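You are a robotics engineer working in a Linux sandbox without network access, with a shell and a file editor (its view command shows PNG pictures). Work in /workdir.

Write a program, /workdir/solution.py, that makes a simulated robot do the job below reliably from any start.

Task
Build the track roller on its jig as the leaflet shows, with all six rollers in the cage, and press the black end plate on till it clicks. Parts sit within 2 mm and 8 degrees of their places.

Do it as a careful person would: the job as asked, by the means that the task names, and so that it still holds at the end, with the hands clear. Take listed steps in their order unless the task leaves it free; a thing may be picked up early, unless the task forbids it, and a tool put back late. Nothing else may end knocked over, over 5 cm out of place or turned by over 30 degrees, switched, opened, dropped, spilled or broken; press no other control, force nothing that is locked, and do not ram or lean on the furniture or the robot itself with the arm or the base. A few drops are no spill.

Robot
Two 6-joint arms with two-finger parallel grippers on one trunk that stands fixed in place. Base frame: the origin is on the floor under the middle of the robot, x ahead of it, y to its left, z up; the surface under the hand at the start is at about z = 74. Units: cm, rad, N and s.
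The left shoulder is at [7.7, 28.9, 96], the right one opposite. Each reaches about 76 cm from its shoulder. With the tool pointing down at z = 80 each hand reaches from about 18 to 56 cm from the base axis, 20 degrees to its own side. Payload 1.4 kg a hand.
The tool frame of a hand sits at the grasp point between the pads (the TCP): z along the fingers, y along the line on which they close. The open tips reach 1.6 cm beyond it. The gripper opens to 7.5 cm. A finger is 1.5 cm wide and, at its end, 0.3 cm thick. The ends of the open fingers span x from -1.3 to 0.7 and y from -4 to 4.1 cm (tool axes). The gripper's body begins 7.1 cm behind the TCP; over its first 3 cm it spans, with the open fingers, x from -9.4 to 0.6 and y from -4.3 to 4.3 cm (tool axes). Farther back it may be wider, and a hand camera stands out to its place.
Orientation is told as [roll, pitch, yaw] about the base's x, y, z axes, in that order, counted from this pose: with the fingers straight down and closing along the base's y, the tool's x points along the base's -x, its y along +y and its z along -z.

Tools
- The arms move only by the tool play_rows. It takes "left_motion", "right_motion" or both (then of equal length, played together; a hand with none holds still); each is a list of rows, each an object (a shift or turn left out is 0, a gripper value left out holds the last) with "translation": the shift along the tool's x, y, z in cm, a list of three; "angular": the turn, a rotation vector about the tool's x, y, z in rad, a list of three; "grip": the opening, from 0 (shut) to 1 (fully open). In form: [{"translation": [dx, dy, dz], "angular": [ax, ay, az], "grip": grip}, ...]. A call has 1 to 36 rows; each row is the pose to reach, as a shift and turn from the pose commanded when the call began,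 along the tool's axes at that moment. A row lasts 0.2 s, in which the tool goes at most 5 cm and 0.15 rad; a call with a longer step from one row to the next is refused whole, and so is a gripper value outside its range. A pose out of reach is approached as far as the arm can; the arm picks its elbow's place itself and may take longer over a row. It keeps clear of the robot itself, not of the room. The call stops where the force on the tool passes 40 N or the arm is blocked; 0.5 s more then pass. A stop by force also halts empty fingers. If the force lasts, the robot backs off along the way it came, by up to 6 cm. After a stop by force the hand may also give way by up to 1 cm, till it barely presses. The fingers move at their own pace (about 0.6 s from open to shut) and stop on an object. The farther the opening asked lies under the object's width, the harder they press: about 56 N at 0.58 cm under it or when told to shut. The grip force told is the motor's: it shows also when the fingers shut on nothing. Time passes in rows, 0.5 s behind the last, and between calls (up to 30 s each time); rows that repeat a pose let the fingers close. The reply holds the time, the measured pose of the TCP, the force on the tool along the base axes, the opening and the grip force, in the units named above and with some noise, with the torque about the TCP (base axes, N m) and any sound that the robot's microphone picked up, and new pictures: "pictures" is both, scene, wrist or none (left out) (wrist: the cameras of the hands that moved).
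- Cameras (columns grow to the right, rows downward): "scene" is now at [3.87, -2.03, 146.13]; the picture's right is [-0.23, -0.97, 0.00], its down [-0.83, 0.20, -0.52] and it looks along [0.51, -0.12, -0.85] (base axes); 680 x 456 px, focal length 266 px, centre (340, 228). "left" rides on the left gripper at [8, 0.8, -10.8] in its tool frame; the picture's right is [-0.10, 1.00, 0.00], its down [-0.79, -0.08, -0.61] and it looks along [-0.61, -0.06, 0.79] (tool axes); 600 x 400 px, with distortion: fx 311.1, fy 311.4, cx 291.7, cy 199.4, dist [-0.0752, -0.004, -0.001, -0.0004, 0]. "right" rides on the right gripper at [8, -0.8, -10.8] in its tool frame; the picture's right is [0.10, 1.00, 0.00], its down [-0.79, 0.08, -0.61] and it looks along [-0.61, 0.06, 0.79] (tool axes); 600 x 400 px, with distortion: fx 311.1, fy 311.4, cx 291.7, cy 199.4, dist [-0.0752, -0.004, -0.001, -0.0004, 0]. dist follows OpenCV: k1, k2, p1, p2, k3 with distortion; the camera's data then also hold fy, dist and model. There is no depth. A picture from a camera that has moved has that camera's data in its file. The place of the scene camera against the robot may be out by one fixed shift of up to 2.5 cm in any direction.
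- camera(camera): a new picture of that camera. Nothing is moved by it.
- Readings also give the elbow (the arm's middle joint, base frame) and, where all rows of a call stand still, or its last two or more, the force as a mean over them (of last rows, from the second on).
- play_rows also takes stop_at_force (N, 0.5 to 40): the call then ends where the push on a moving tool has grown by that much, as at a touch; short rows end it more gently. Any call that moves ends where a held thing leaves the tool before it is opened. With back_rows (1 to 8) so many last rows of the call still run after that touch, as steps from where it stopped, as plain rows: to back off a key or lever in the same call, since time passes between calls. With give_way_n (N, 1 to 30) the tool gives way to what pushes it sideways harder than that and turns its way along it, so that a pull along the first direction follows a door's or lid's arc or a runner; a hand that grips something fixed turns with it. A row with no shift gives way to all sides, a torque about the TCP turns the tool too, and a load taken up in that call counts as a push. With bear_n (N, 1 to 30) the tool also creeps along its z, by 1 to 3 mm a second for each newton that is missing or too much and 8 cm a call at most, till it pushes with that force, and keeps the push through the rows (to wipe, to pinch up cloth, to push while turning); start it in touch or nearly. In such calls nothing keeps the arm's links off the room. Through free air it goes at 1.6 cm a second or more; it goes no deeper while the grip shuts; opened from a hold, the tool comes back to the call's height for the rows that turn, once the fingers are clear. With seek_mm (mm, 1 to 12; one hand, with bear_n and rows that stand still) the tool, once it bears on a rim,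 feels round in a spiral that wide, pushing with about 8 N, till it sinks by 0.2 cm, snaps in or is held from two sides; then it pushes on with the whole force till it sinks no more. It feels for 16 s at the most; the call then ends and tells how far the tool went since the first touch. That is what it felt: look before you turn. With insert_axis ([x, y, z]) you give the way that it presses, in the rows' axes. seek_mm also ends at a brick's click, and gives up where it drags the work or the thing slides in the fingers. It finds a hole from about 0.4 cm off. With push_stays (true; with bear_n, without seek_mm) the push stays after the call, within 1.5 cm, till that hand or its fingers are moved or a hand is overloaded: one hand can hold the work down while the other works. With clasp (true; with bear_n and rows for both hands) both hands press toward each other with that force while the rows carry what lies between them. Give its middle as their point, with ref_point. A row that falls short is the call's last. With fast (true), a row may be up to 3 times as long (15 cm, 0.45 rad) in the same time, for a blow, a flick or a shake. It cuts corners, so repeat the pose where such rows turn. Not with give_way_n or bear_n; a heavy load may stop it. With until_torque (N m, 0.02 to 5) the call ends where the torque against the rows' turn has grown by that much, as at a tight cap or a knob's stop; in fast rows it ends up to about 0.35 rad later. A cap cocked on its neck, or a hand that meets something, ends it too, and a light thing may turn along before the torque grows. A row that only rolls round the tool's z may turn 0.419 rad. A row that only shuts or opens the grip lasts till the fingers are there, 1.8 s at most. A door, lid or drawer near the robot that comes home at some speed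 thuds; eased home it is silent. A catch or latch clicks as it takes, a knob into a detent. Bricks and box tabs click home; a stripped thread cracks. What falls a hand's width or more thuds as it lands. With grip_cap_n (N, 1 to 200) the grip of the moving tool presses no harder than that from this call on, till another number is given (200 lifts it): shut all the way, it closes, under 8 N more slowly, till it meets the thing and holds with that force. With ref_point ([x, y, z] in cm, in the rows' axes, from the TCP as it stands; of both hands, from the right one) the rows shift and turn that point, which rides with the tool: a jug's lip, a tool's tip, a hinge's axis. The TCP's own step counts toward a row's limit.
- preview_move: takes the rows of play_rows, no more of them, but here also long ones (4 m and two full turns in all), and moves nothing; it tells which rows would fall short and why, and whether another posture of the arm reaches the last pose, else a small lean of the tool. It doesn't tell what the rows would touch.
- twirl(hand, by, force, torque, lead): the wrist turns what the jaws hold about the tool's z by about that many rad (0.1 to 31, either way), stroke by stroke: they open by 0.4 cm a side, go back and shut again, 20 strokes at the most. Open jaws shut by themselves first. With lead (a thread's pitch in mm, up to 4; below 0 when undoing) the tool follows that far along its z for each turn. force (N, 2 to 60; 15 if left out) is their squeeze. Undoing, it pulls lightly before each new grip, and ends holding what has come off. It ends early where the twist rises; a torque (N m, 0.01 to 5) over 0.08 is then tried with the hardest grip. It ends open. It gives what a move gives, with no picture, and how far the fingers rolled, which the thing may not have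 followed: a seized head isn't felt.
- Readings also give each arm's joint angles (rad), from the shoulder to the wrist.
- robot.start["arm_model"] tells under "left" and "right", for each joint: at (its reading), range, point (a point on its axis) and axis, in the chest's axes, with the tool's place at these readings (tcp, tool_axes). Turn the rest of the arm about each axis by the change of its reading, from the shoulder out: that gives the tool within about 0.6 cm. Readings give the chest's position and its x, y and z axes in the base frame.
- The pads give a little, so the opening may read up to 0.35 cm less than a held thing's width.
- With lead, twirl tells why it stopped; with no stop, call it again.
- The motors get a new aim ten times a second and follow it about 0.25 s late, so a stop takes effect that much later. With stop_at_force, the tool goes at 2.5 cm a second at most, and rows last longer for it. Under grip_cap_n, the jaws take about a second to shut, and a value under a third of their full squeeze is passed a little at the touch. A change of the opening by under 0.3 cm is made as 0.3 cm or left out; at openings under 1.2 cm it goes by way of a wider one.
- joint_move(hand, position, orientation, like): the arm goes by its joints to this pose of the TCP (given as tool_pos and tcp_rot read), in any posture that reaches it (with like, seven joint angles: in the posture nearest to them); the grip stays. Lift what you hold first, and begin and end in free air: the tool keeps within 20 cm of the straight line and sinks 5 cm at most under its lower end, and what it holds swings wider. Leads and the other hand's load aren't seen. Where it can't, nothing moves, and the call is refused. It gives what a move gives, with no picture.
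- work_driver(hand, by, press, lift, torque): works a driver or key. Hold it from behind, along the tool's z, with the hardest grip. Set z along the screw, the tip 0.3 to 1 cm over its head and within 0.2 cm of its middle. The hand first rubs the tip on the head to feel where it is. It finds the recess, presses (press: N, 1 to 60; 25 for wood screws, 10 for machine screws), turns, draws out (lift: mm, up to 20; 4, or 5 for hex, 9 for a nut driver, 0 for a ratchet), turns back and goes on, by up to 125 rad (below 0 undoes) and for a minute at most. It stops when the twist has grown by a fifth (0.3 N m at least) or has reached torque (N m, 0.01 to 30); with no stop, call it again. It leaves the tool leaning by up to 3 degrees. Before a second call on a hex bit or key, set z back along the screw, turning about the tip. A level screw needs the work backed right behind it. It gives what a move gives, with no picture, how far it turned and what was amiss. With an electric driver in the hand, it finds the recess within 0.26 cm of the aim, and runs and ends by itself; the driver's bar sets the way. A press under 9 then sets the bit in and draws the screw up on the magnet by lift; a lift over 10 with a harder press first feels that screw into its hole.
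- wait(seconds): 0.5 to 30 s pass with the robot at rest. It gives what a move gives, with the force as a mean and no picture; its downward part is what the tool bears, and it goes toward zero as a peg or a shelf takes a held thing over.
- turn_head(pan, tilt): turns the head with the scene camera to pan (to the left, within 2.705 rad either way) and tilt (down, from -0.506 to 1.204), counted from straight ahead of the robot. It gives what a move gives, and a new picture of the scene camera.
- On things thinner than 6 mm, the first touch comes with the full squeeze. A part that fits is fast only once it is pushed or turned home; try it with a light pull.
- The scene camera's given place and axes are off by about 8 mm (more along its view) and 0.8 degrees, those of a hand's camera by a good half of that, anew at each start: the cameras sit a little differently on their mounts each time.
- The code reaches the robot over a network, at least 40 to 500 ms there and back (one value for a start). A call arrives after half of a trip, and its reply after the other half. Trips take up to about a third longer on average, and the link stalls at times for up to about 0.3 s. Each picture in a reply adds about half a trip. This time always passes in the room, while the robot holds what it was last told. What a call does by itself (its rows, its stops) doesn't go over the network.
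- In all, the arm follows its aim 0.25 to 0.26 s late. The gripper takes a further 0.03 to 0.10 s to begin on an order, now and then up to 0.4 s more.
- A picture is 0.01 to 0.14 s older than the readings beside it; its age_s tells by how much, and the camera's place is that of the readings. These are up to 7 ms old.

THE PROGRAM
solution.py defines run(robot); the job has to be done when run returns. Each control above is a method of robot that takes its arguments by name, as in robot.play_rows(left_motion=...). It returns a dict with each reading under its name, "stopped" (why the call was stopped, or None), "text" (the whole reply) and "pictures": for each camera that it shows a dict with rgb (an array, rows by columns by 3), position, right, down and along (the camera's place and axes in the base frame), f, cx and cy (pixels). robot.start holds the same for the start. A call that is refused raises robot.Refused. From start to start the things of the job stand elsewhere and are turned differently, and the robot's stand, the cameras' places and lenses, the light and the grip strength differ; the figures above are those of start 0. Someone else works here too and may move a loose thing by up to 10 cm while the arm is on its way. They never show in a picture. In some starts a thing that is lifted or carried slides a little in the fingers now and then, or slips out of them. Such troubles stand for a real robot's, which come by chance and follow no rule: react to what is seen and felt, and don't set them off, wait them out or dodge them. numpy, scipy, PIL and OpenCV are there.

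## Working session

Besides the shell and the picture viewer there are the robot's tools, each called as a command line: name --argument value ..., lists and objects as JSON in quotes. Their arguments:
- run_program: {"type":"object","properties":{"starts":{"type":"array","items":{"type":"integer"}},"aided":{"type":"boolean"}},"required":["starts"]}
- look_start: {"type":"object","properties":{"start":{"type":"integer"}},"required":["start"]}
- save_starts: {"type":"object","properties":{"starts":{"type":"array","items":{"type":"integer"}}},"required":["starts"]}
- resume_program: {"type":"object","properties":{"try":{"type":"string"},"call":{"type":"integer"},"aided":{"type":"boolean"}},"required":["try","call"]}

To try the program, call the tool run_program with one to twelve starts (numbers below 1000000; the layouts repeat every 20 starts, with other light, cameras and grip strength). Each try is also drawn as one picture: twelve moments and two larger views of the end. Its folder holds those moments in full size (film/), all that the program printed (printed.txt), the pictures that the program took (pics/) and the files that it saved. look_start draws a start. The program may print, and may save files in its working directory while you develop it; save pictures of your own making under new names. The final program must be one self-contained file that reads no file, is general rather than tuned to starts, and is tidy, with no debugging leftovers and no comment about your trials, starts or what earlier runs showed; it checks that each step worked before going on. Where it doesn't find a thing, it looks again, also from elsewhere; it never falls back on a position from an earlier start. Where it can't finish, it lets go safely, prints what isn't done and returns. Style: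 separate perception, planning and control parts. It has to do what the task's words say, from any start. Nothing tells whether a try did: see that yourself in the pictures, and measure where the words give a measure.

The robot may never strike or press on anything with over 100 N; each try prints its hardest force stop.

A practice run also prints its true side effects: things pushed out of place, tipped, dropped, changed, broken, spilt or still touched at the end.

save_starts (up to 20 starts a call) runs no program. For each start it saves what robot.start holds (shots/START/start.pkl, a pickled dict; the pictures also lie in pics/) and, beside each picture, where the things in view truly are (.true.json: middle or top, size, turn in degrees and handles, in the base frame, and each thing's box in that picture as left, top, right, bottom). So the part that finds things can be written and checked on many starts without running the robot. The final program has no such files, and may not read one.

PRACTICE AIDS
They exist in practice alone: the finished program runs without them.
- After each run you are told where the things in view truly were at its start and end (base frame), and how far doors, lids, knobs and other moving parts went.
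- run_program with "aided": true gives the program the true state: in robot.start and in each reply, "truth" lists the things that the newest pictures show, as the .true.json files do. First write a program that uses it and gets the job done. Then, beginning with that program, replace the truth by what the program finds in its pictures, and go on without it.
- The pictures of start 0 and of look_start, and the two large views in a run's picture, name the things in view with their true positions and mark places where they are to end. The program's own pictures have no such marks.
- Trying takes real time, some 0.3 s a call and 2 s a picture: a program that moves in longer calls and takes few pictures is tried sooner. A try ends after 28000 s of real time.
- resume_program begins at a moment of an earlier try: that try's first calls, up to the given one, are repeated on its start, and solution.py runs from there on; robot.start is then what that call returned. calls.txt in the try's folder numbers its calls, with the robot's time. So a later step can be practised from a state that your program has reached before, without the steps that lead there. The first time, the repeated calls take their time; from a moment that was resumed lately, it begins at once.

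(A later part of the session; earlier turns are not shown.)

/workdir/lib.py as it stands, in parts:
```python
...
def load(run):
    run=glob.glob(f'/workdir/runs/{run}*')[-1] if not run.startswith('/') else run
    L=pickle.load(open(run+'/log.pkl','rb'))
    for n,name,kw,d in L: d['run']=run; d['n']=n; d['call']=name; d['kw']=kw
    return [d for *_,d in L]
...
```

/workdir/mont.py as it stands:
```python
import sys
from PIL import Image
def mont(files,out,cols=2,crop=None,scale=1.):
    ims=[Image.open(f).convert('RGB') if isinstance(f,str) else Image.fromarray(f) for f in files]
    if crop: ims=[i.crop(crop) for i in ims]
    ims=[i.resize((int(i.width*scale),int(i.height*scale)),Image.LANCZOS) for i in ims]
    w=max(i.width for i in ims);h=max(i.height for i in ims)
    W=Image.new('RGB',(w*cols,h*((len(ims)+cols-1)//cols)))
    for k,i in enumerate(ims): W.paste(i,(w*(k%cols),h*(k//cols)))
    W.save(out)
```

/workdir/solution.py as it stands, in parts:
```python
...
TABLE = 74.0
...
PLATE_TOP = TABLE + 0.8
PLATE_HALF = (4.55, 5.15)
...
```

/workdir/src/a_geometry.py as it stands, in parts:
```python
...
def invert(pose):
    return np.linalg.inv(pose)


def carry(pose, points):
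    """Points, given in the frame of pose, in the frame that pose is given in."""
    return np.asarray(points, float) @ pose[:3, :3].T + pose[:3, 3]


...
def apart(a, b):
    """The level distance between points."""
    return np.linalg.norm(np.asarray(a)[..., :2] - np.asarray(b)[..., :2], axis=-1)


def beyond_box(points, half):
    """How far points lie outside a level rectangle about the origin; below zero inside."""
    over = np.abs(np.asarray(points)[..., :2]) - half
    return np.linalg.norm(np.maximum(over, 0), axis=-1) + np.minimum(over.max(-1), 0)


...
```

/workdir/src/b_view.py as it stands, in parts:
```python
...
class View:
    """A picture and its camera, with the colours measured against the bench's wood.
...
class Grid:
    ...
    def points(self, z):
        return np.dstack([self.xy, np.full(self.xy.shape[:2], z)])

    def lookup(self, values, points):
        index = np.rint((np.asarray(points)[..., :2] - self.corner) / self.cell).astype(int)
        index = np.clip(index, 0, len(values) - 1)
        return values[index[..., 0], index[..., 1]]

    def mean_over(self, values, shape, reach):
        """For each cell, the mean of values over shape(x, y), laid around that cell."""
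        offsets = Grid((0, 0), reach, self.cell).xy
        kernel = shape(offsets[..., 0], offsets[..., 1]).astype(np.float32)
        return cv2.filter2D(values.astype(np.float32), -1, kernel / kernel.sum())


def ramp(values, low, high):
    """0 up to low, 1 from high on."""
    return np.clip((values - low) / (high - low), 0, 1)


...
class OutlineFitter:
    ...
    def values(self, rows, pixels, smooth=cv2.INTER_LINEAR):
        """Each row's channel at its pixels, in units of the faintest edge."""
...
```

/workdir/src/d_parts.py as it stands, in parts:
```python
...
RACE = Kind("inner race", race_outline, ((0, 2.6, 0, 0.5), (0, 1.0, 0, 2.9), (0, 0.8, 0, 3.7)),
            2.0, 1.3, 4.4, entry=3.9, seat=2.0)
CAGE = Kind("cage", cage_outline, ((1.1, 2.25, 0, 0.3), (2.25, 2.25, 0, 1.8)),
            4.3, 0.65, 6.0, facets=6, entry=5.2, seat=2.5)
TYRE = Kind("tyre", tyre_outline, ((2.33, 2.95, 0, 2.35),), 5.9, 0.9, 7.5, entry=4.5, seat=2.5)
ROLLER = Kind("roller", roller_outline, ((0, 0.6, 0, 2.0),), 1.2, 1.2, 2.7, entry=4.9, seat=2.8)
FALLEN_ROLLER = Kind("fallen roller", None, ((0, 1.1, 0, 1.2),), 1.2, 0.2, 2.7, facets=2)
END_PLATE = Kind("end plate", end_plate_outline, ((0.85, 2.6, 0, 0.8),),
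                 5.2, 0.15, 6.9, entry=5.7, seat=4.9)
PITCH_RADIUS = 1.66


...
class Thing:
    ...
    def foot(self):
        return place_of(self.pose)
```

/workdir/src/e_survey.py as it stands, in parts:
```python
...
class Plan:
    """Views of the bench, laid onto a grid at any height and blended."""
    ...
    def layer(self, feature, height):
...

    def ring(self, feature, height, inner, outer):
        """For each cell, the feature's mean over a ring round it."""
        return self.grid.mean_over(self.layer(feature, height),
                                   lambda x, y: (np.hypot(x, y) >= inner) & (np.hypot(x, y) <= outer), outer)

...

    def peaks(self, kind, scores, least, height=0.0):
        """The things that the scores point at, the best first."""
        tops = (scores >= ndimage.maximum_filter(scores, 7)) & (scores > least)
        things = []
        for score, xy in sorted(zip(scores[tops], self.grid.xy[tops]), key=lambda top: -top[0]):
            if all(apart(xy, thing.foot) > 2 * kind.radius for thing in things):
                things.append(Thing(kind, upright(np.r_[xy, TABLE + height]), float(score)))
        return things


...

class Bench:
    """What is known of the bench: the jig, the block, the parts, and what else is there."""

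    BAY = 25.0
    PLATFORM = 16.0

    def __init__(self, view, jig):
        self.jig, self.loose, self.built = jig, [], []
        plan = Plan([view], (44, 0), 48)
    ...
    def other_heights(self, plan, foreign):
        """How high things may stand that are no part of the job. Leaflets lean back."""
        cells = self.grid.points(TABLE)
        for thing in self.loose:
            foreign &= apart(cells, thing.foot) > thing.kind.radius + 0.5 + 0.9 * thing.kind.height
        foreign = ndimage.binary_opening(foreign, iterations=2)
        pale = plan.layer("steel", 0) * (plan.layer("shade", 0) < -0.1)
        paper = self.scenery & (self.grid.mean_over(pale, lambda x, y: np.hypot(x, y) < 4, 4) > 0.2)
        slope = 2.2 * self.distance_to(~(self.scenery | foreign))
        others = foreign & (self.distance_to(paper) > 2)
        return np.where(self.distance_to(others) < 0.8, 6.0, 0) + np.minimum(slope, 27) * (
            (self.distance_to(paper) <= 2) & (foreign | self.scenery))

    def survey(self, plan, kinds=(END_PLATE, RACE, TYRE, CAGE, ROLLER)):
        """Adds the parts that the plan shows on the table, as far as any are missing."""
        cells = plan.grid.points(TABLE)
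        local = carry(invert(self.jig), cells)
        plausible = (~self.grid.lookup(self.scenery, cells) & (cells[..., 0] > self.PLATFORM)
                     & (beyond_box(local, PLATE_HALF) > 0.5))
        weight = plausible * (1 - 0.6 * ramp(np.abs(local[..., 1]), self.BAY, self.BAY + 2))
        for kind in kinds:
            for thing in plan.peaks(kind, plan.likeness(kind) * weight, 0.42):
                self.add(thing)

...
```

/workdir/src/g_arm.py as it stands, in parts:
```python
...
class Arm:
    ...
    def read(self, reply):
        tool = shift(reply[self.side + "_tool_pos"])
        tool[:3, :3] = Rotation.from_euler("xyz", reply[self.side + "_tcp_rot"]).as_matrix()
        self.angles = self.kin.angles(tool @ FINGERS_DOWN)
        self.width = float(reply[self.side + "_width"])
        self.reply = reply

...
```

View /workdir/a.png

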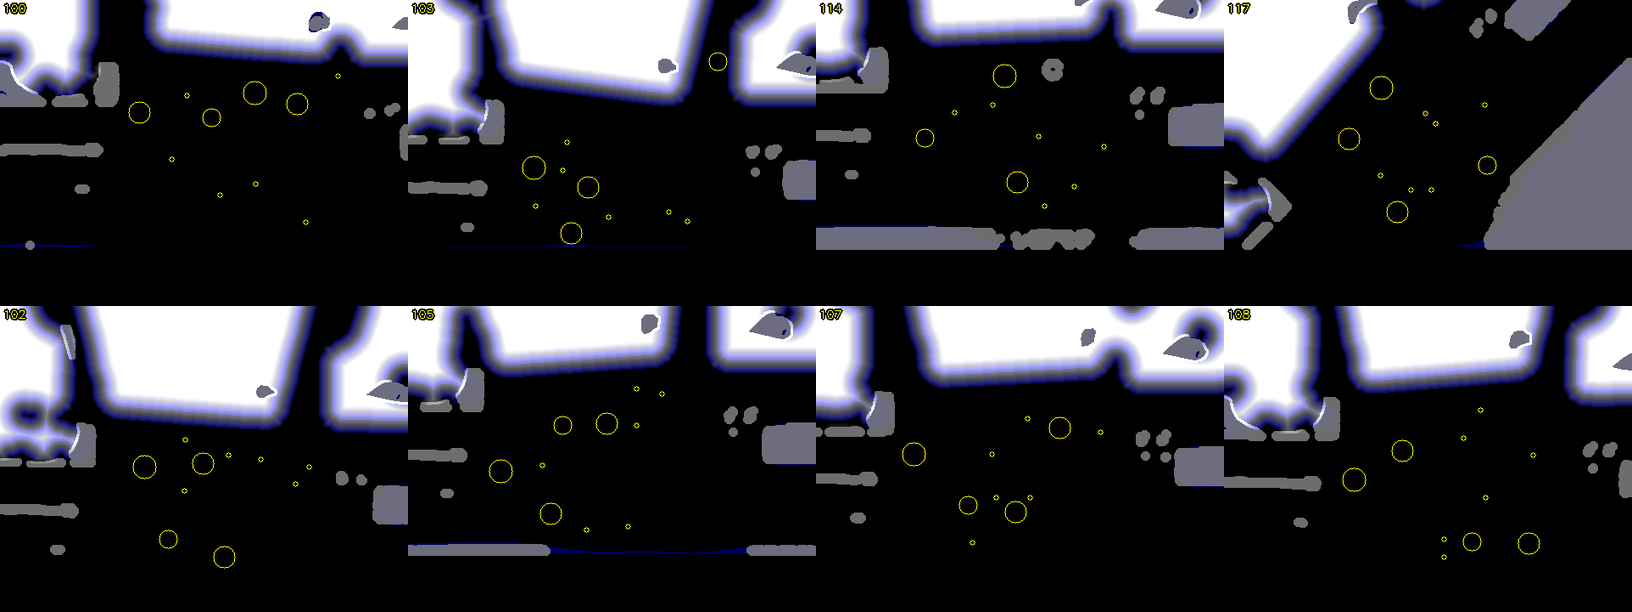

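```bash
cd /workdir && python - <<'EOF'
s=open('src/e_survey.py').read()
a=s.index('    def ring(self'); b=s.index('    def peaks(')
s=s[:a]+'''    def ring(self, feature, height, inner, outer, arc=(-np.pi, np.pi)):
        """For each cell, the feature's mean over a ring round it, or over an arc of that."""
        def shape(x, y):
            radius, angle = np.hypot(x, y), np.arctan2(y, x)
            return (radius >= inner) & (radius <= outer) & (angle >= arc[0]) & (angle <= arc[1])
        return self.grid.mean_over(self.layer(feature, height), shape, outer)

    def all_round(self, *ring):
        """Like ring, but of its faintest quarter."""
        return np.min([self.ring(*ring, (start, start + np.pi / 2))
                       for start in np.arange(-2, 2) * np.pi / 2], axis=0)

    def likeness(self, kind):
        """For each cell, how much it looks as if such a part stood on the table there."""
        ring = self.ring
        if kind is ROLLER:
            return ring("steel", 2.0, 0, 0.45) * ramp(-ring("foreign", 2.0, 1.1, 1.7), -0.5, -0.1)
        alone = ramp(-ring("foreign", 0.7, 3.5, 4.3), -0.7, -0.25)
        if kind is CAGE:
            return alone * ramp(self.all_round("brass", 0.8, 1.2, 2.2) - ring("brass", 0.8, 3, 4), 0, 0.4)
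        if kind is TYRE:
            return (alone * self.all_round("steel", 2.35, 2.45, 2.85)
                    * ramp(-ring("steel", 2.35, 0, 2), -0.9, -0.5))
        rim = ring("shade", 0.8, 2.0, 2.4)
        marked = ramp(rim - ring("shade", 0.8, 1.45, 1.75), 0.0, 0.3) * ramp(rim, 0.1, 0.4)
        disc = alone * self.all_round("steel", 0.7, 1.8, 2.4)
        return disc * (marked if kind is END_PLATE else ring("steel", 0.7, 0, 2.3) * (1 - marked))

'''+s[b:]
a=s.index('    def survey(self')
s=s[:a]+'''    def survey(self, plan):
        """Notes what looks like a part on the table in the plan."""
        cells = plan.grid.points(TABLE)
        local = carry(invert(self.jig), cells)
        plausible = (~self.grid.lookup(self.scenery, cells) & (cells[..., 0] > self.PLATFORM)
                     & (beyond_box(local, PLATE_HALF) > 0.5))
        weight = plausible * (1 - 0.55 * ramp(np.abs(local[..., 1]), self.BAY, self.BAY + 3))
        large = [thing for kind in (RACE, CAGE, TYRE, END_PLATE) if self.missing(kind)
                 for thing in plan.peaks(kind, plan.likeness(kind) * weight, 0.3)]
        for thing in sorted(large, key=lambda thing: -thing.score):
            self.suspect(thing)
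        for thing in plan.peaks(ROLLER, plan.likeness(ROLLER) * weight, 0.3):
            self.suspect(thing)

    def survey_jig(self, views):
        """Notes the rollers on and close to the jig, whose tops agree in many views."""
        plan = Plan(views, self.axis, 10.0, 0.1)
        local = carry(invert(self.jig), plan.grid.points(TABLE))
        beyond = beyond_box(local, PLATE_HALF)
        on_plate = (beyond < 0.2) & (apart(local, 0 * Z) > 2.6) & (apart(np.abs(local), WASHER) > 1.0)
        beside = (beyond > 0.4) & (beyond < 3.0)
        for kind, height, top, plausible in ((ROLLER, PLATE_TOP - TABLE, 2.8, on_plate),
                                             (ROLLER, 0, 2.0, beside), (FALLEN_ROLLER, 0, 1.0, beside)):
            scores = plan.ring("steel", top, 0, 0.4) - plan.ring("steel", top, 0.9, 1.3)
            for thing in plan.peaks(kind, scores * plausible, 0.45, height):
                if kind is ROLLER:
                    thing.score += 1
                    self.loose = [other for other in self.loose
                                  if other.kind is not ROLLER or apart(other.foot, thing.foot) > 1.1]
                self.suspect(thing)

    def suspect(self, thing):
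        if not any(overlap(thing, other) for other in self.loose):
            self.loose.append(thing)

    def missing(self, kind):
        """How many parts of the kind the work on the jig still lacks."""
        return (6 if kind is ROLLER else 1) - sum(thing.kind is kind for thing in self.built)

    def likeliest(self, kind):
        """The loose things most likely to be the missing parts of the kind."""
        things = [thing for thing in self.loose
                  if thing.kind is kind or kind is ROLLER and thing.kind is FALLEN_ROLLER]
        return sorted(things, key=lambda thing: -thing.score)[:self.missing(kind)]
'''
s=s.replace('''class Bench:''','''def overlap(one, other):
    return apart(one.foot, other.foot) < one.kind.radius + other.kind.radius - 0.3


class Bench:''')
s=s.replace('''        for thing in self.loose:
            foreign &=''','''        for thing in (thing for kind in PARTS for thing in self.likeliest(kind)):
            foreign &=''')
open('src/e_survey.py','w').write(s)
s=open('src/d_parts.py').read()
s=s.replace("PITCH_RADIUS = 1.66\n","PARTS = (RACE, CAGE, TYRE, ROLLER, END_PLATE)\nPITCH_RADIUS = 1.66\n")
open('src/d_parts.py','w').write(s)
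EOF
cat > t13.py <<'EOF'
from lib import *
S=pickle.load(open('S.pkl','rb')); ims=[]
KN={'flanged inner race':RACE,'brass cage':CAGE,'steel tyre':TYRE,'black end plate':END_PLATE,'bearing roller':ROLLER}
for s in S:
    t0=time.time(); v=View(s['p'],s['pose']); B=Bench(v,s['jig']); B.survey_jig([View(p,C) for p,C,T in s['wrist'][:10]])
    T=[t for t in s['things'] if t['name'] in KN]; same=lambda o,t:o.kind.name.split()[-1]==t['name'].split()[-1] and apart(o.foot,t['at'])<1.4 and abs(o.foot[2]-t['z'][0])<0.3
    miss=[(t['name'],carry(invert(s['jig']),t['at']).round(1)) for t in T if not any(same(o,t) for o in B.loose)]
    fa=['%s %.2f (%d,%d)'%(o.kind.name,o.score,*carry(invert(s['jig']),o.foot)[:2]) for o in B.loose if not any(same(o,t) for t in T)]
    print(s['run'],'low',[(o.kind.name,round(o.score,2)) for o in B.loose if o.score<0.7 and any(same(o,t) for t in T)],'miss',miss,'false',fa)
res={}
for h in pickle.load(open('H.pkl','rb')):
    P=Plan([h['view']],h['foot'],6); near=apart(P.grid.xy,h['foot'])<1.3
    res.setdefault(h['name'],[]).append([P.likeness(k)[near].max() for k in KN.values()])
for k,a in res.items(): print(k,len(a),'min',np.min(a,0).round(2),'max',np.max(a,0).round(2),np.sort(np.max(a,1))[:9].round(2))
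EOF
python t13.py 2>&1 | grep -v -i warn
```

```text
100 low [('end plate', 0.48), ('roller', 0.67)] miss [('bearing roller', array([ 16.9, -22.8,   1. ]))] false ['cage 0.63 (34,25)', 'cage 0.53 (46,25)', 'cage 0.50 (4,25)', 'cage 0.48 (-20,-22)', 'cage 0.47 (22,25)', 'cage 0.43 (-14,-22)', 'cage 0.43 (-2,-23)', 'cage 0.42 (13,-22)', 'inner race 0.41 (12,30)', 'cage 0.41 (-3,25)', 'cage 0.40 (28,25)', 'cage 0.39 (-9,-22)', 'cage 0.38 (14,25)', 'cage 0.38 (41,25)', 'cage 0.37 (4,-22)', 'cage 0.35 (-13,25)', 'cage 0.35 (-20,25)', 'tyre 0.35 (0,-39)', 'tyre 0.34 (19,-23)', 'cage 0.32 (3,47)', 'cage 0.31 (0,-28)', 'cage 0.31 (46,35)', 'cage 0.31 (-7,-11)', 'roller 0.40 (-10,35)', 'roller 0.40 (7,-29)', 'roller 0.37 (7,-34)', 'roller 0.34 (3,-30)', 'roller 0.31 (8,-35)', 'roller 0.31 (-24,25)']
103 low [('end plate', 0.49)] miss [('brass cage', array([-15.3,   3.2,   0.9]))] false ['cage 0.77 (29,-22)', 'cage 0.69 (-12,24)', 'cage 0.58 (21,25)', 'cage 0.57 (42,-22)', 'cage 0.51 (-8,-22)', 'cage 0.49 (24,-23)', 'cage 0.47 (36,-22)', 'cage 0.45 (-3,25)', 'cage 0.38 (12,25)', 'cage 0.37 (48,-23)', 'cage 0.37 (16,-22)', 'cage 0.35 (-5,50)', 'cage 0.33 (11,-22)', 'cage 0.32 (3,-22)', 'cage 0.32 (0,-34)', 'roller 0.41 (6,-29)', 'roller 0.40 (2,-30)', 'roller 0.40 (-10,35)', 'roller 0.35 (6,-33)', 'roller 0.32 (18,-25)']
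114 low [] miss [('black end plate', array([ 14.5, -10.6,   0.4]))] false ['cage 0.58 (-5,-23)', 'cage 0.49 (22,24)', 'cage 0.48 (13,-23)', 'cage 0.47 (4,24)', 'cage 0.44 (33,25)', 'cage 0.44 (1,-23)', 'cage 0.43 (-3,24)', 'cage 0.41 (28,25)', 'cage 0.40 (6,-23)', 'cage 0.38 (12,25)', 'cage 0.38 (-10,24)', 'cage 0.38 (20,-23)', 'cage 0.37 (12,-51)', 'cage 0.36 (13,-10)', 'cage 0.35 (0,-34)', 'inner race 0.35 (11,30)', 'cage 0.34 (-10,-22)', 'cage 0.33 (-17,-23)', 'tyre 0.32 (-26,-23)', 'inner race 0.30 (-25,-8)', 'roller 0.42 (-10,35)', 'roller 0.40 (7,-29)', 'roller 0.37 (6,-34)', 'roller 0.37 (3,-30)', 'roller 0.32 (3,-35)', 'roller 0.32 (-23,-1)', 'roller 0.30 (-24,-21)']
117 low [('roller', 0.42), ('roller', 0.36)] miss [('bearing roller', array([ -5.4, -20.9,   1. ]))] false ['cage 0.54 (-5,-22)', 'inner race 0.43 (24,35)', 'cage 0.39 (-6,-10)', 'inner race 0.34 (12,30)', 'cage 0.34 (0,-29)', 'tyre 0.32 (-25,2)', 'cage 0.30 (6,-28)', 'roller 0.65 (2,-9)', 'roller 0.64 (0,-9)', 'roller 0.62 (2,-12)', 'roller 0.55 (2,-16)', 'roller 0.46 (-1,-11)', 'roller 0.44 (-2,-9)', 'roller 0.44 (7,-35)', 'roller 0.36 (-1,-15)', 'roller 0.35 (-22,-2)', 'roller 0.33 (-7,-13)', 'roller 0.32 (-22,-4)', 'roller 0.32 (-23,5)']
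102 low [] miss [] false ['cage 0.52 (-12,-22)', 'cage 0.49 (28,-22)', 'cage 0.49 (-12,24)', 'cage 0.48 (14,-22)', 'cage 0.46 (7,-22)', 'cage 0.43 (23,-22)', 'cage 0.41 (42,-22)', 'cage 0.41 (-5,-22)', 'cage 0.35 (-4,25)', 'cage 0.34 (18,25)', 'cage 0.33 (4,24)', 'roller 0.45 (-10,35)', 'roller 0.39 (6,-29)', 'roller 0.39 (6,-33)', 'roller 0.35 (2,-30)', 'roller 0.33 (2,-34)', 'roller 0.32 (36,-25)', 'roller 0.31 (18,-25)']
105 low [('end plate', 0.48)] miss [] false ['cage 0.59 (29,-22)', 'cage 0.50 (3,24)', 'cage 0.49 (41,-23)', 'cage 0.47 (-5,-22)', 'cage 0.46 (22,-23)', 'cage 0.44 (35,-23)', 'cage 0.42 (-8,24)', 'cage 0.41 (12,24)', 'cage 0.41 (11,-50)', 'cage 0.39 (-20,-22)', 'cage 0.38 (-17,24)', 'cage 0.33 (-13,-22)', 'cage 0.33 (3,-22)', 'cage 0.33 (15,-22)', 'cage 0.33 (0,-34)', 'roller 0.44 (9,45)', 'roller 0.41 (-10,35)', 'roller 0.39 (6,-29)', 'roller 0.37 (3,-34)', 'roller 0.37 (3,-30)', 'roller 0.35 (6,-33)', 'roller 0.33 (-23,-14)', 'roller 0.33 (8,-30)', 'roller 0.32 (-22,-8)', 'roller 0.30 (-22,-5)']
107 low [('end plate', 0.65)] miss [] false ['cage 0.59 (33,24)', 'cage 0.56 (-17,24)', 'cage 0.50 (12,24)', 'cage 0.49 (-17,-22)', 'cage 0.48 (21,24)', 'cage 0.40 (-8,-22)', 'cage 0.35 (-3,25)', 'cage 0.34 (29,24)', 'cage 0.33 (-10,24)', 'cage 0.32 (20,-23)', 'cage 0.31 (0,-34)', 'roller 0.44 (-10,35)', 'roller 0.41 (3,-30)', 'roller 0.37 (7,-29)', 'roller 0.36 (6,-34)', 'roller 0.31 (-5,-4)', 'roller 0.31 (8,-35)']
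108 low [] miss [] false ['cage 0.50 (7,25)', 'cage 0.50 (-17,-23)', 'cage 0.47 (25,-22)', 'cage 0.46 (-17,25)', 'cage 0.42 (-4,25)', 'cage 0.41 (-5,-23)', 'cage 0.40 (41,-22)', 'cage 0.40 (20,25)', 'cage 0.40 (12,25)', 'inner race 0.35 (12,30)', 'cage 0.35 (4,-22)', 'cage 0.34 (-12,25)', 'cage 0.32 (14,-22)', 'cage 0.31 (8,-22)', 'cage 0.31 (0,-28)', 'cage 0.31 (-6,-11)', 'roller 0.42 (3,-30)', 'roller 0.41 (-10,35)', 'roller 0.39 (6,-34)', 'roller 0.37 (6,-29)', 'roller 0.33 (3,-35)']
110 low [('roller', 0.63)] miss [] false ['cage 0.55 (33,24)', 'cage 0.38 (0,-34)', 'cage 0.36 (4,24)', 'cage 0.33 (18,-23)', 'cage 0.33 (39,24)', 'cage 0.32 (21,24)', 'roller 0.47 (-5,-4)', 'roller 0.44 (-10,35)', 'roller 0.41 (-23,-10)', 'roller 0.40 (6,-29)', 'roller 0.40 (-23,0)', 'roller 0.38 (3,-30)', 'roller 0.37 (6,-34)', 'roller 0.36 (-23,-20)', 'roller 0.36 (-23,-18)', 'roller 0.35 (-23,-6)', 'roller 0.35 (-23,-16)', 'roller 0.33 (-23,-22)', 'roller 0.33 (-23,-8)', 'roller 0.32 (-23,-14)', 'roller 0.32 (-23,3)', 'roller 0.32 (-23,4)', 'roller 0.32 (-23,-2)']
113 low [('end plate', 0.54)] miss [('bearing roller', array([ 15.1, -21.3,   1. ]))] false ['cage 0.55 (-12,25)', 'cage 0.53 (-8,-23)', 'cage 0.50 (14,-23)', 'cage 0.43 (13,24)', 'cage 0.38 (23,24)', 'cage 0.38 (-1,-23)', 'cage 0.38 (5,-23)', 'cage 0.34 (30,24)', 'cage 0.31 (-2,24)', 'roller 0.44 (-10,35)', 'roller 0.38 (6,-29)', 'roller 0.37 (6,-34)', 'roller 0.33 (2,-35)', 'roller 0.32 (1,-29)']
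118 low [('end plate', 0.58)] miss [('bearing roller', array([-1.4,  8.9,  1. ]))] false ['cage 0.75 (46,24)', 'cage 0.73 (33,25)', 'cage 0.51 (-17,-22)', 'cage 0.47 (21,24)', 'cage 0.46 (19,-22)', 'cage 0.45 (-10,-22)', 'cage 0.44 (40,25)', 'cage 0.44 (-17,25)', 'cage 0.43 (4,25)', 'cage 0.42 (-3,-22)', 'cage 0.41 (12,25)', 'cage 0.40 (-3,25)', 'cage 0.39 (12,-22)', 'cage 0.39 (26,24)', 'cage 0.39 (-12,25)', 'tyre 0.33 (0,-40)', 'cage 0.31 (3,-22)', 'cage 0.30 (0,-28)', 'roller 0.41 (-10,35)', 'roller 0.41 (3,-31)', 'roller 0.39 (3,-35)', 'roller 0.38 (7,-29)', 'roller 0.37 (6,-34)', 'roller 0.31 (8,-35)']
119 low [('cage', 0.67)] miss [] false ['cage 0.65 (29,-22)', 'cage 0.57 (22,24)', 'cage 0.53 (-12,24)', 'cage 0.48 (-12,-22)', 'cage 0.45 (-6,-22)', 'cage 0.38 (41,-22)', 'cage 0.37 (21,-22)', 'cage 0.34 (5,-22)', 'inner race 0.33 (11,30)', 'cage 0.32 (-5,49)', 'cage 0.31 (12,24)', 'cage 0.30 (14,-22)', 'roller 0.43 (-10,35)', 'roller 0.43 (2,-30)', 'roller 0.41 (2,-35)', 'roller 0.38 (6,-29)', 'roller 0.38 (6,-33)', 'roller 0.31 (7,-35)']
bearing roller 67 min [-0.  0. -0.  0.  0.] max [0.04 0.27 0.08 0.07 1.  ] [0.03 0.03 0.07 0.07 0.08 0.21 0.34 0.38 0.42]
black end plate 13 min [0.3  0.   0.   0.74 0.32] max [0.5  0.16 0.09 0.98 0.51] [0.74 0.78 0.81 0.85 0.85 0.86 0.88 0.9  0.91]
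steel tyre 11 min [0.   0.   0.69 0.   0.  ] max [0.04 0.17 1.   0.09 0.06] [0.69 0.72 0.75 0.77 0.78 0.79 0.86 0.87 0.95]
brass cage 13 min [ 0.    0.97 -0.   -0.    0.  ] max [0.01 1.   0.04 0.05 0.96] [0.97 1.   1.   1.   1.   1.   1.   1.   1.  ]
flanged inner race 12 min [0.46 0.   0.   0.04 0.02] max [0.9  0.   0.11 0.62 0.41] [0.46 0.68 0.71 0.71 0.77 0.78 0.78 0.8  0.81]
bearing roller lying 5 min [0.   0.   0.   0.   0.86] max [0.02 0.04 0.03 0.   0.9 ] [0.86 0.86 0.88 0.89 0.9 ]
```

```bash
cd /workdir && cat > t14.py <<'EOF'
from lib import *
S=pickle.load(open('S.pkl','rb')); H=pickle.load(open('H.pkl','rb'))
def six(P,*r): return np.min([P.ring(*r,(a,a+np.pi/3)) for a in np.arange(-3,3)*np.pi/3],0)
for name in('black end plate','flanged inner race','brass cage','steel tyre'):
  for src in('scene','hover'):
    o=[]
    for v,at in ([(View(s['p'],s['pose']),t['at']) for s in S for t in s['things'] if t['name']==name] if src=='scene' else [(h['view'],h['foot']) for h in H if h['name']==name]):
        P=Plan([v],at,6); near=apart(P.grid.xy,at)<1.0
        F=np.array([six(P,'steel',.7,1.8,2.4),six(P,'shade',.8,2.0,2.4),P.ring('shade',.8,2,2.4)-P.ring('shade',.8,1.45,1.75),P.ring('steel',.7,0,0.5),six(P,'brass',.8,1.2,2.2),six(P,'steel',2.35,2.45,2.85),P.ring('steel',2.35,0,2),P.ring('foreign',.7,3.5,4.3)])
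        key={'black end plate':F[1]+F[0],'flanged inner race':F[0]+P.ring('steel',.7,0,2.6),'brass cage':F[4],'steel tyre':F[5]}[name]
        i=np.unravel_index(np.argmax(np.where(near,key,-9)),near.shape); o.append(F[:,i[0],i[1]])
    o=np.sort(o,0); print(name[-5:],src,'min',o[0].round(2),'2nd',o[1].round(2),'max',o[-1].round(2))
EOF
python t14.py
```

```text
plate scene min [ 0.21  0.51  0.54  0.01 -0.   -0.    0.32 -0.  ] 2nd [ 0.36  0.67  0.58  0.01 -0.   -0.    0.34  0.  ] max [0.91 1.29 1.32 0.3  0.   0.   0.73 0.31]
plate hover min [ 0.59  0.37  0.46  0.   -0.   -0.    0.31  0.  ] 2nd [ 0.73  0.47  0.48  0.   -0.   -0.    0.38  0.  ] max [0.99 1.75 1.41 0.   0.   0.   0.67 0.3 ]
 race scene min [ 0.82 -0.26 -0.16  0.74 -0.   -0.    0.75  0.  ] 2nd [ 0.9  -0.26 -0.11  0.79 -0.    0.    0.81  0.  ] max [ 1.   -0.11  0.1   1.    0.    0.22  0.98  0.36]
 race hover min [ 0.68 -0.26 -0.47  0.43 -0.   -0.    0.59 -0.  ] 2nd [ 0.69 -0.26 -0.41  0.75 -0.   -0.    0.76  0.  ] max [ 0.9  -0.09  0.15  1.   -0.    0.    0.85  0.42]
 cage scene min [-0.   -0.26 -0.17  0.    0.   -0.    0.   -0.  ] 2nd [-0.   -0.16 -0.12  0.    0.37 -0.    0.    0.  ] max [0.   0.14 0.1  0.04 0.71 0.   0.24 0.47]
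 cage hover min [-0.   -0.09 -0.19  0.    0.33 -0.   -0.   -0.  ] 2nd [-0.   -0.01 -0.18  0.    0.45 -0.   -0.   -0.  ] max [ 0.    0.37  0.19  0.02  0.99 -0.    0.18  0.13]
 tyre scene min [-0.    0.01  0.04  0.   -0.    0.74  0.    0.1 ] 2nd [ 0.    0.09  0.21  0.   -0.    0.75  0.    0.12] max [0.04 0.47 0.61 0.01 0.01 0.9  0.05 0.19]
 tyre hover min [-0.    0.26 -0.16  0.   -0.    0.64  0.    0.04] 2nd [-0.    0.33 -0.13  0.   -0.    0.67  0.    0.04] max [0.   0.83 0.3  0.21 0.   1.   0.   0.23]
```

```bash
cd /workdir && python - <<'EOF'
s=open('src/e_survey.py').read()
a=s.index('    def all_round('); b=s.index('    def peaks(')
s=s[:a]+'''    def all_round(self, *ring):
        """Like ring, but of its faintest sixth."""
        return np.min([self.ring(*ring, (start, start + np.pi / 3))
                       for start in np.arange(-3, 3) * np.pi / 3], axis=0)

    def likeness(self, kind):
        """For each cell, how much it looks as if such a part stood on the table there."""
        ring, all_round = self.ring, self.all_round
        if kind is ROLLER:
            return ring("steel", 2.0, 0, 0.45) * ramp(-ring("foreign", 2.0, 1.1, 1.7), -0.5, -0.1)
        alone = ramp(-ring("foreign", 0.7, 3.5, 4.3), -0.75, -0.35)
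        if kind is CAGE:
            return alone * ramp(all_round("brass", 0.8, 1.2, 2.2) - ring("brass", 0.8, 3, 4) / 2, 0, 0.35)
        if kind is TYRE:
            return alone * all_round("steel", 2.35, 2.45, 2.85) * ramp(-ring("steel", 2.35, 0, 2), -0.8, -0.3)
        white_ring = ramp(ring("shade", 0.8, 2.0, 2.4) - ring("shade", 0.8, 1.45, 1.75), 0.15, 0.45)
        if kind is RACE:
            return alone * all_round("steel", 0.5, 1.8, 2.4) * (1 - white_ring)
        return (alone * white_ring * ramp(all_round("shade", 0.8, 2.0, 2.4), 0.1, 0.45)
                * ramp(ring("steel", 0.8, 1.2, 2.3), 0.25, 0.55))

'''+s[b:]
open('src/e_survey.py','w').write(s)
s=open('t13.py').read()
s=s.replace("if not any(same(o,t) for t in T)]","if o.score>0.42 and not any(same(o,t) for t in T)]").replace("'false',fa)","'false',fa[:5],len(B.loose))")
open('t13.py','w').write(s)
EOF
python t13.py 2>&1 | grep -v -i warn
```

```text
100 low [('roller', 0.69), ('roller', 0.67)] miss [] false ['cage 0.72 (35,25)', 'inner race 0.42 (16,31)'] 23
103 low [] miss [('brass cage', array([-15.3,   3.2,   0.9]))] false [] 17
114 low [] miss [] false ['inner race 0.60 (-25,-8)', 'inner race 0.59 (-25,-15)', 'inner race 0.46 (-24,4)', 'roller 0.42 (-10,35)'] 24
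117 low [('roller', 0.36)] miss [('bearing roller', array([-16. , -20.4,   1. ])), ('bearing roller', array([ -5.4, -20.9,   1. ]))] false ['cage 0.55 (-6,-22)', 'inner race 0.47 (-24,-14)', 'inner race 0.46 (-24,-4)', 'cage 0.45 (0,-29)', 'cage 0.44 (-6,-10)'] 33
102 low [] miss [] false ['roller 0.45 (-10,35)'] 18
105 low [] miss [] false ['roller 0.44 (9,45)'] 22
107 low [] miss [] false ['roller 0.44 (-10,35)', 'roller 0.43 (3,-35)'] 19
108 low [] miss [] false [] 19
110 low [('roller', 0.63)] miss [] false ['roller 0.47 (-5,-4)', 'roller 0.44 (-10,35)'] 27
113 low [] miss [('bearing roller', array([ 15.1, -21.3,   1. ]))] false ['end plate 0.45 (11,29)', 'roller 0.44 (-10,35)'] 18
118 low [] miss [('bearing roller', array([-1.4,  8.9,  1. ]))] false [] 17
119 low [] miss [] false ['roller 0.43 (-10,35)', 'roller 0.43 (2,-30)'] 16
bearing roller 67 min [-0.  0. -0.  0.  0.] max [0.14 0.05 0.06 0.01 1.  ] [0.03 0.05 0.06 0.06 0.08 0.21 0.34 0.38 0.42]
black end plate 13 min [0.55 0.   0.   0.8  0.32] max [0.95 0.1  0.   1.   0.51] [0.82 1.   1.   1.   1.   1.   1.   1.   1.  ]
steel tyre 11 min [0.   0.   0.64 0.   0.  ] max [0.   0.09 1.   0.1  0.06] [0.64 0.67 0.74 0.74 0.74 0.75 0.84 0.86 0.93]
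brass cage 13 min [-0.    0.88 -0.    0.    0.  ] max [0.   1.   0.   0.   0.96] [0.96 1.   1.   1.   1.   1.   1.   1.   1.  ]
flanged inner race 12 min [0.7  0.   0.   0.   0.02] max [0.94 0.   0.02 0.32 0.41] [0.7  0.7  0.73 0.77 0.77 0.79 0.81 0.81 0.82]
bearing roller lying 5 min [ 0.    0.   -0.    0.    0.86] max [0.01 0.01 0.   0.   0.9 ] [0.86 0.86 0.88 0.89 0.9 ]
```

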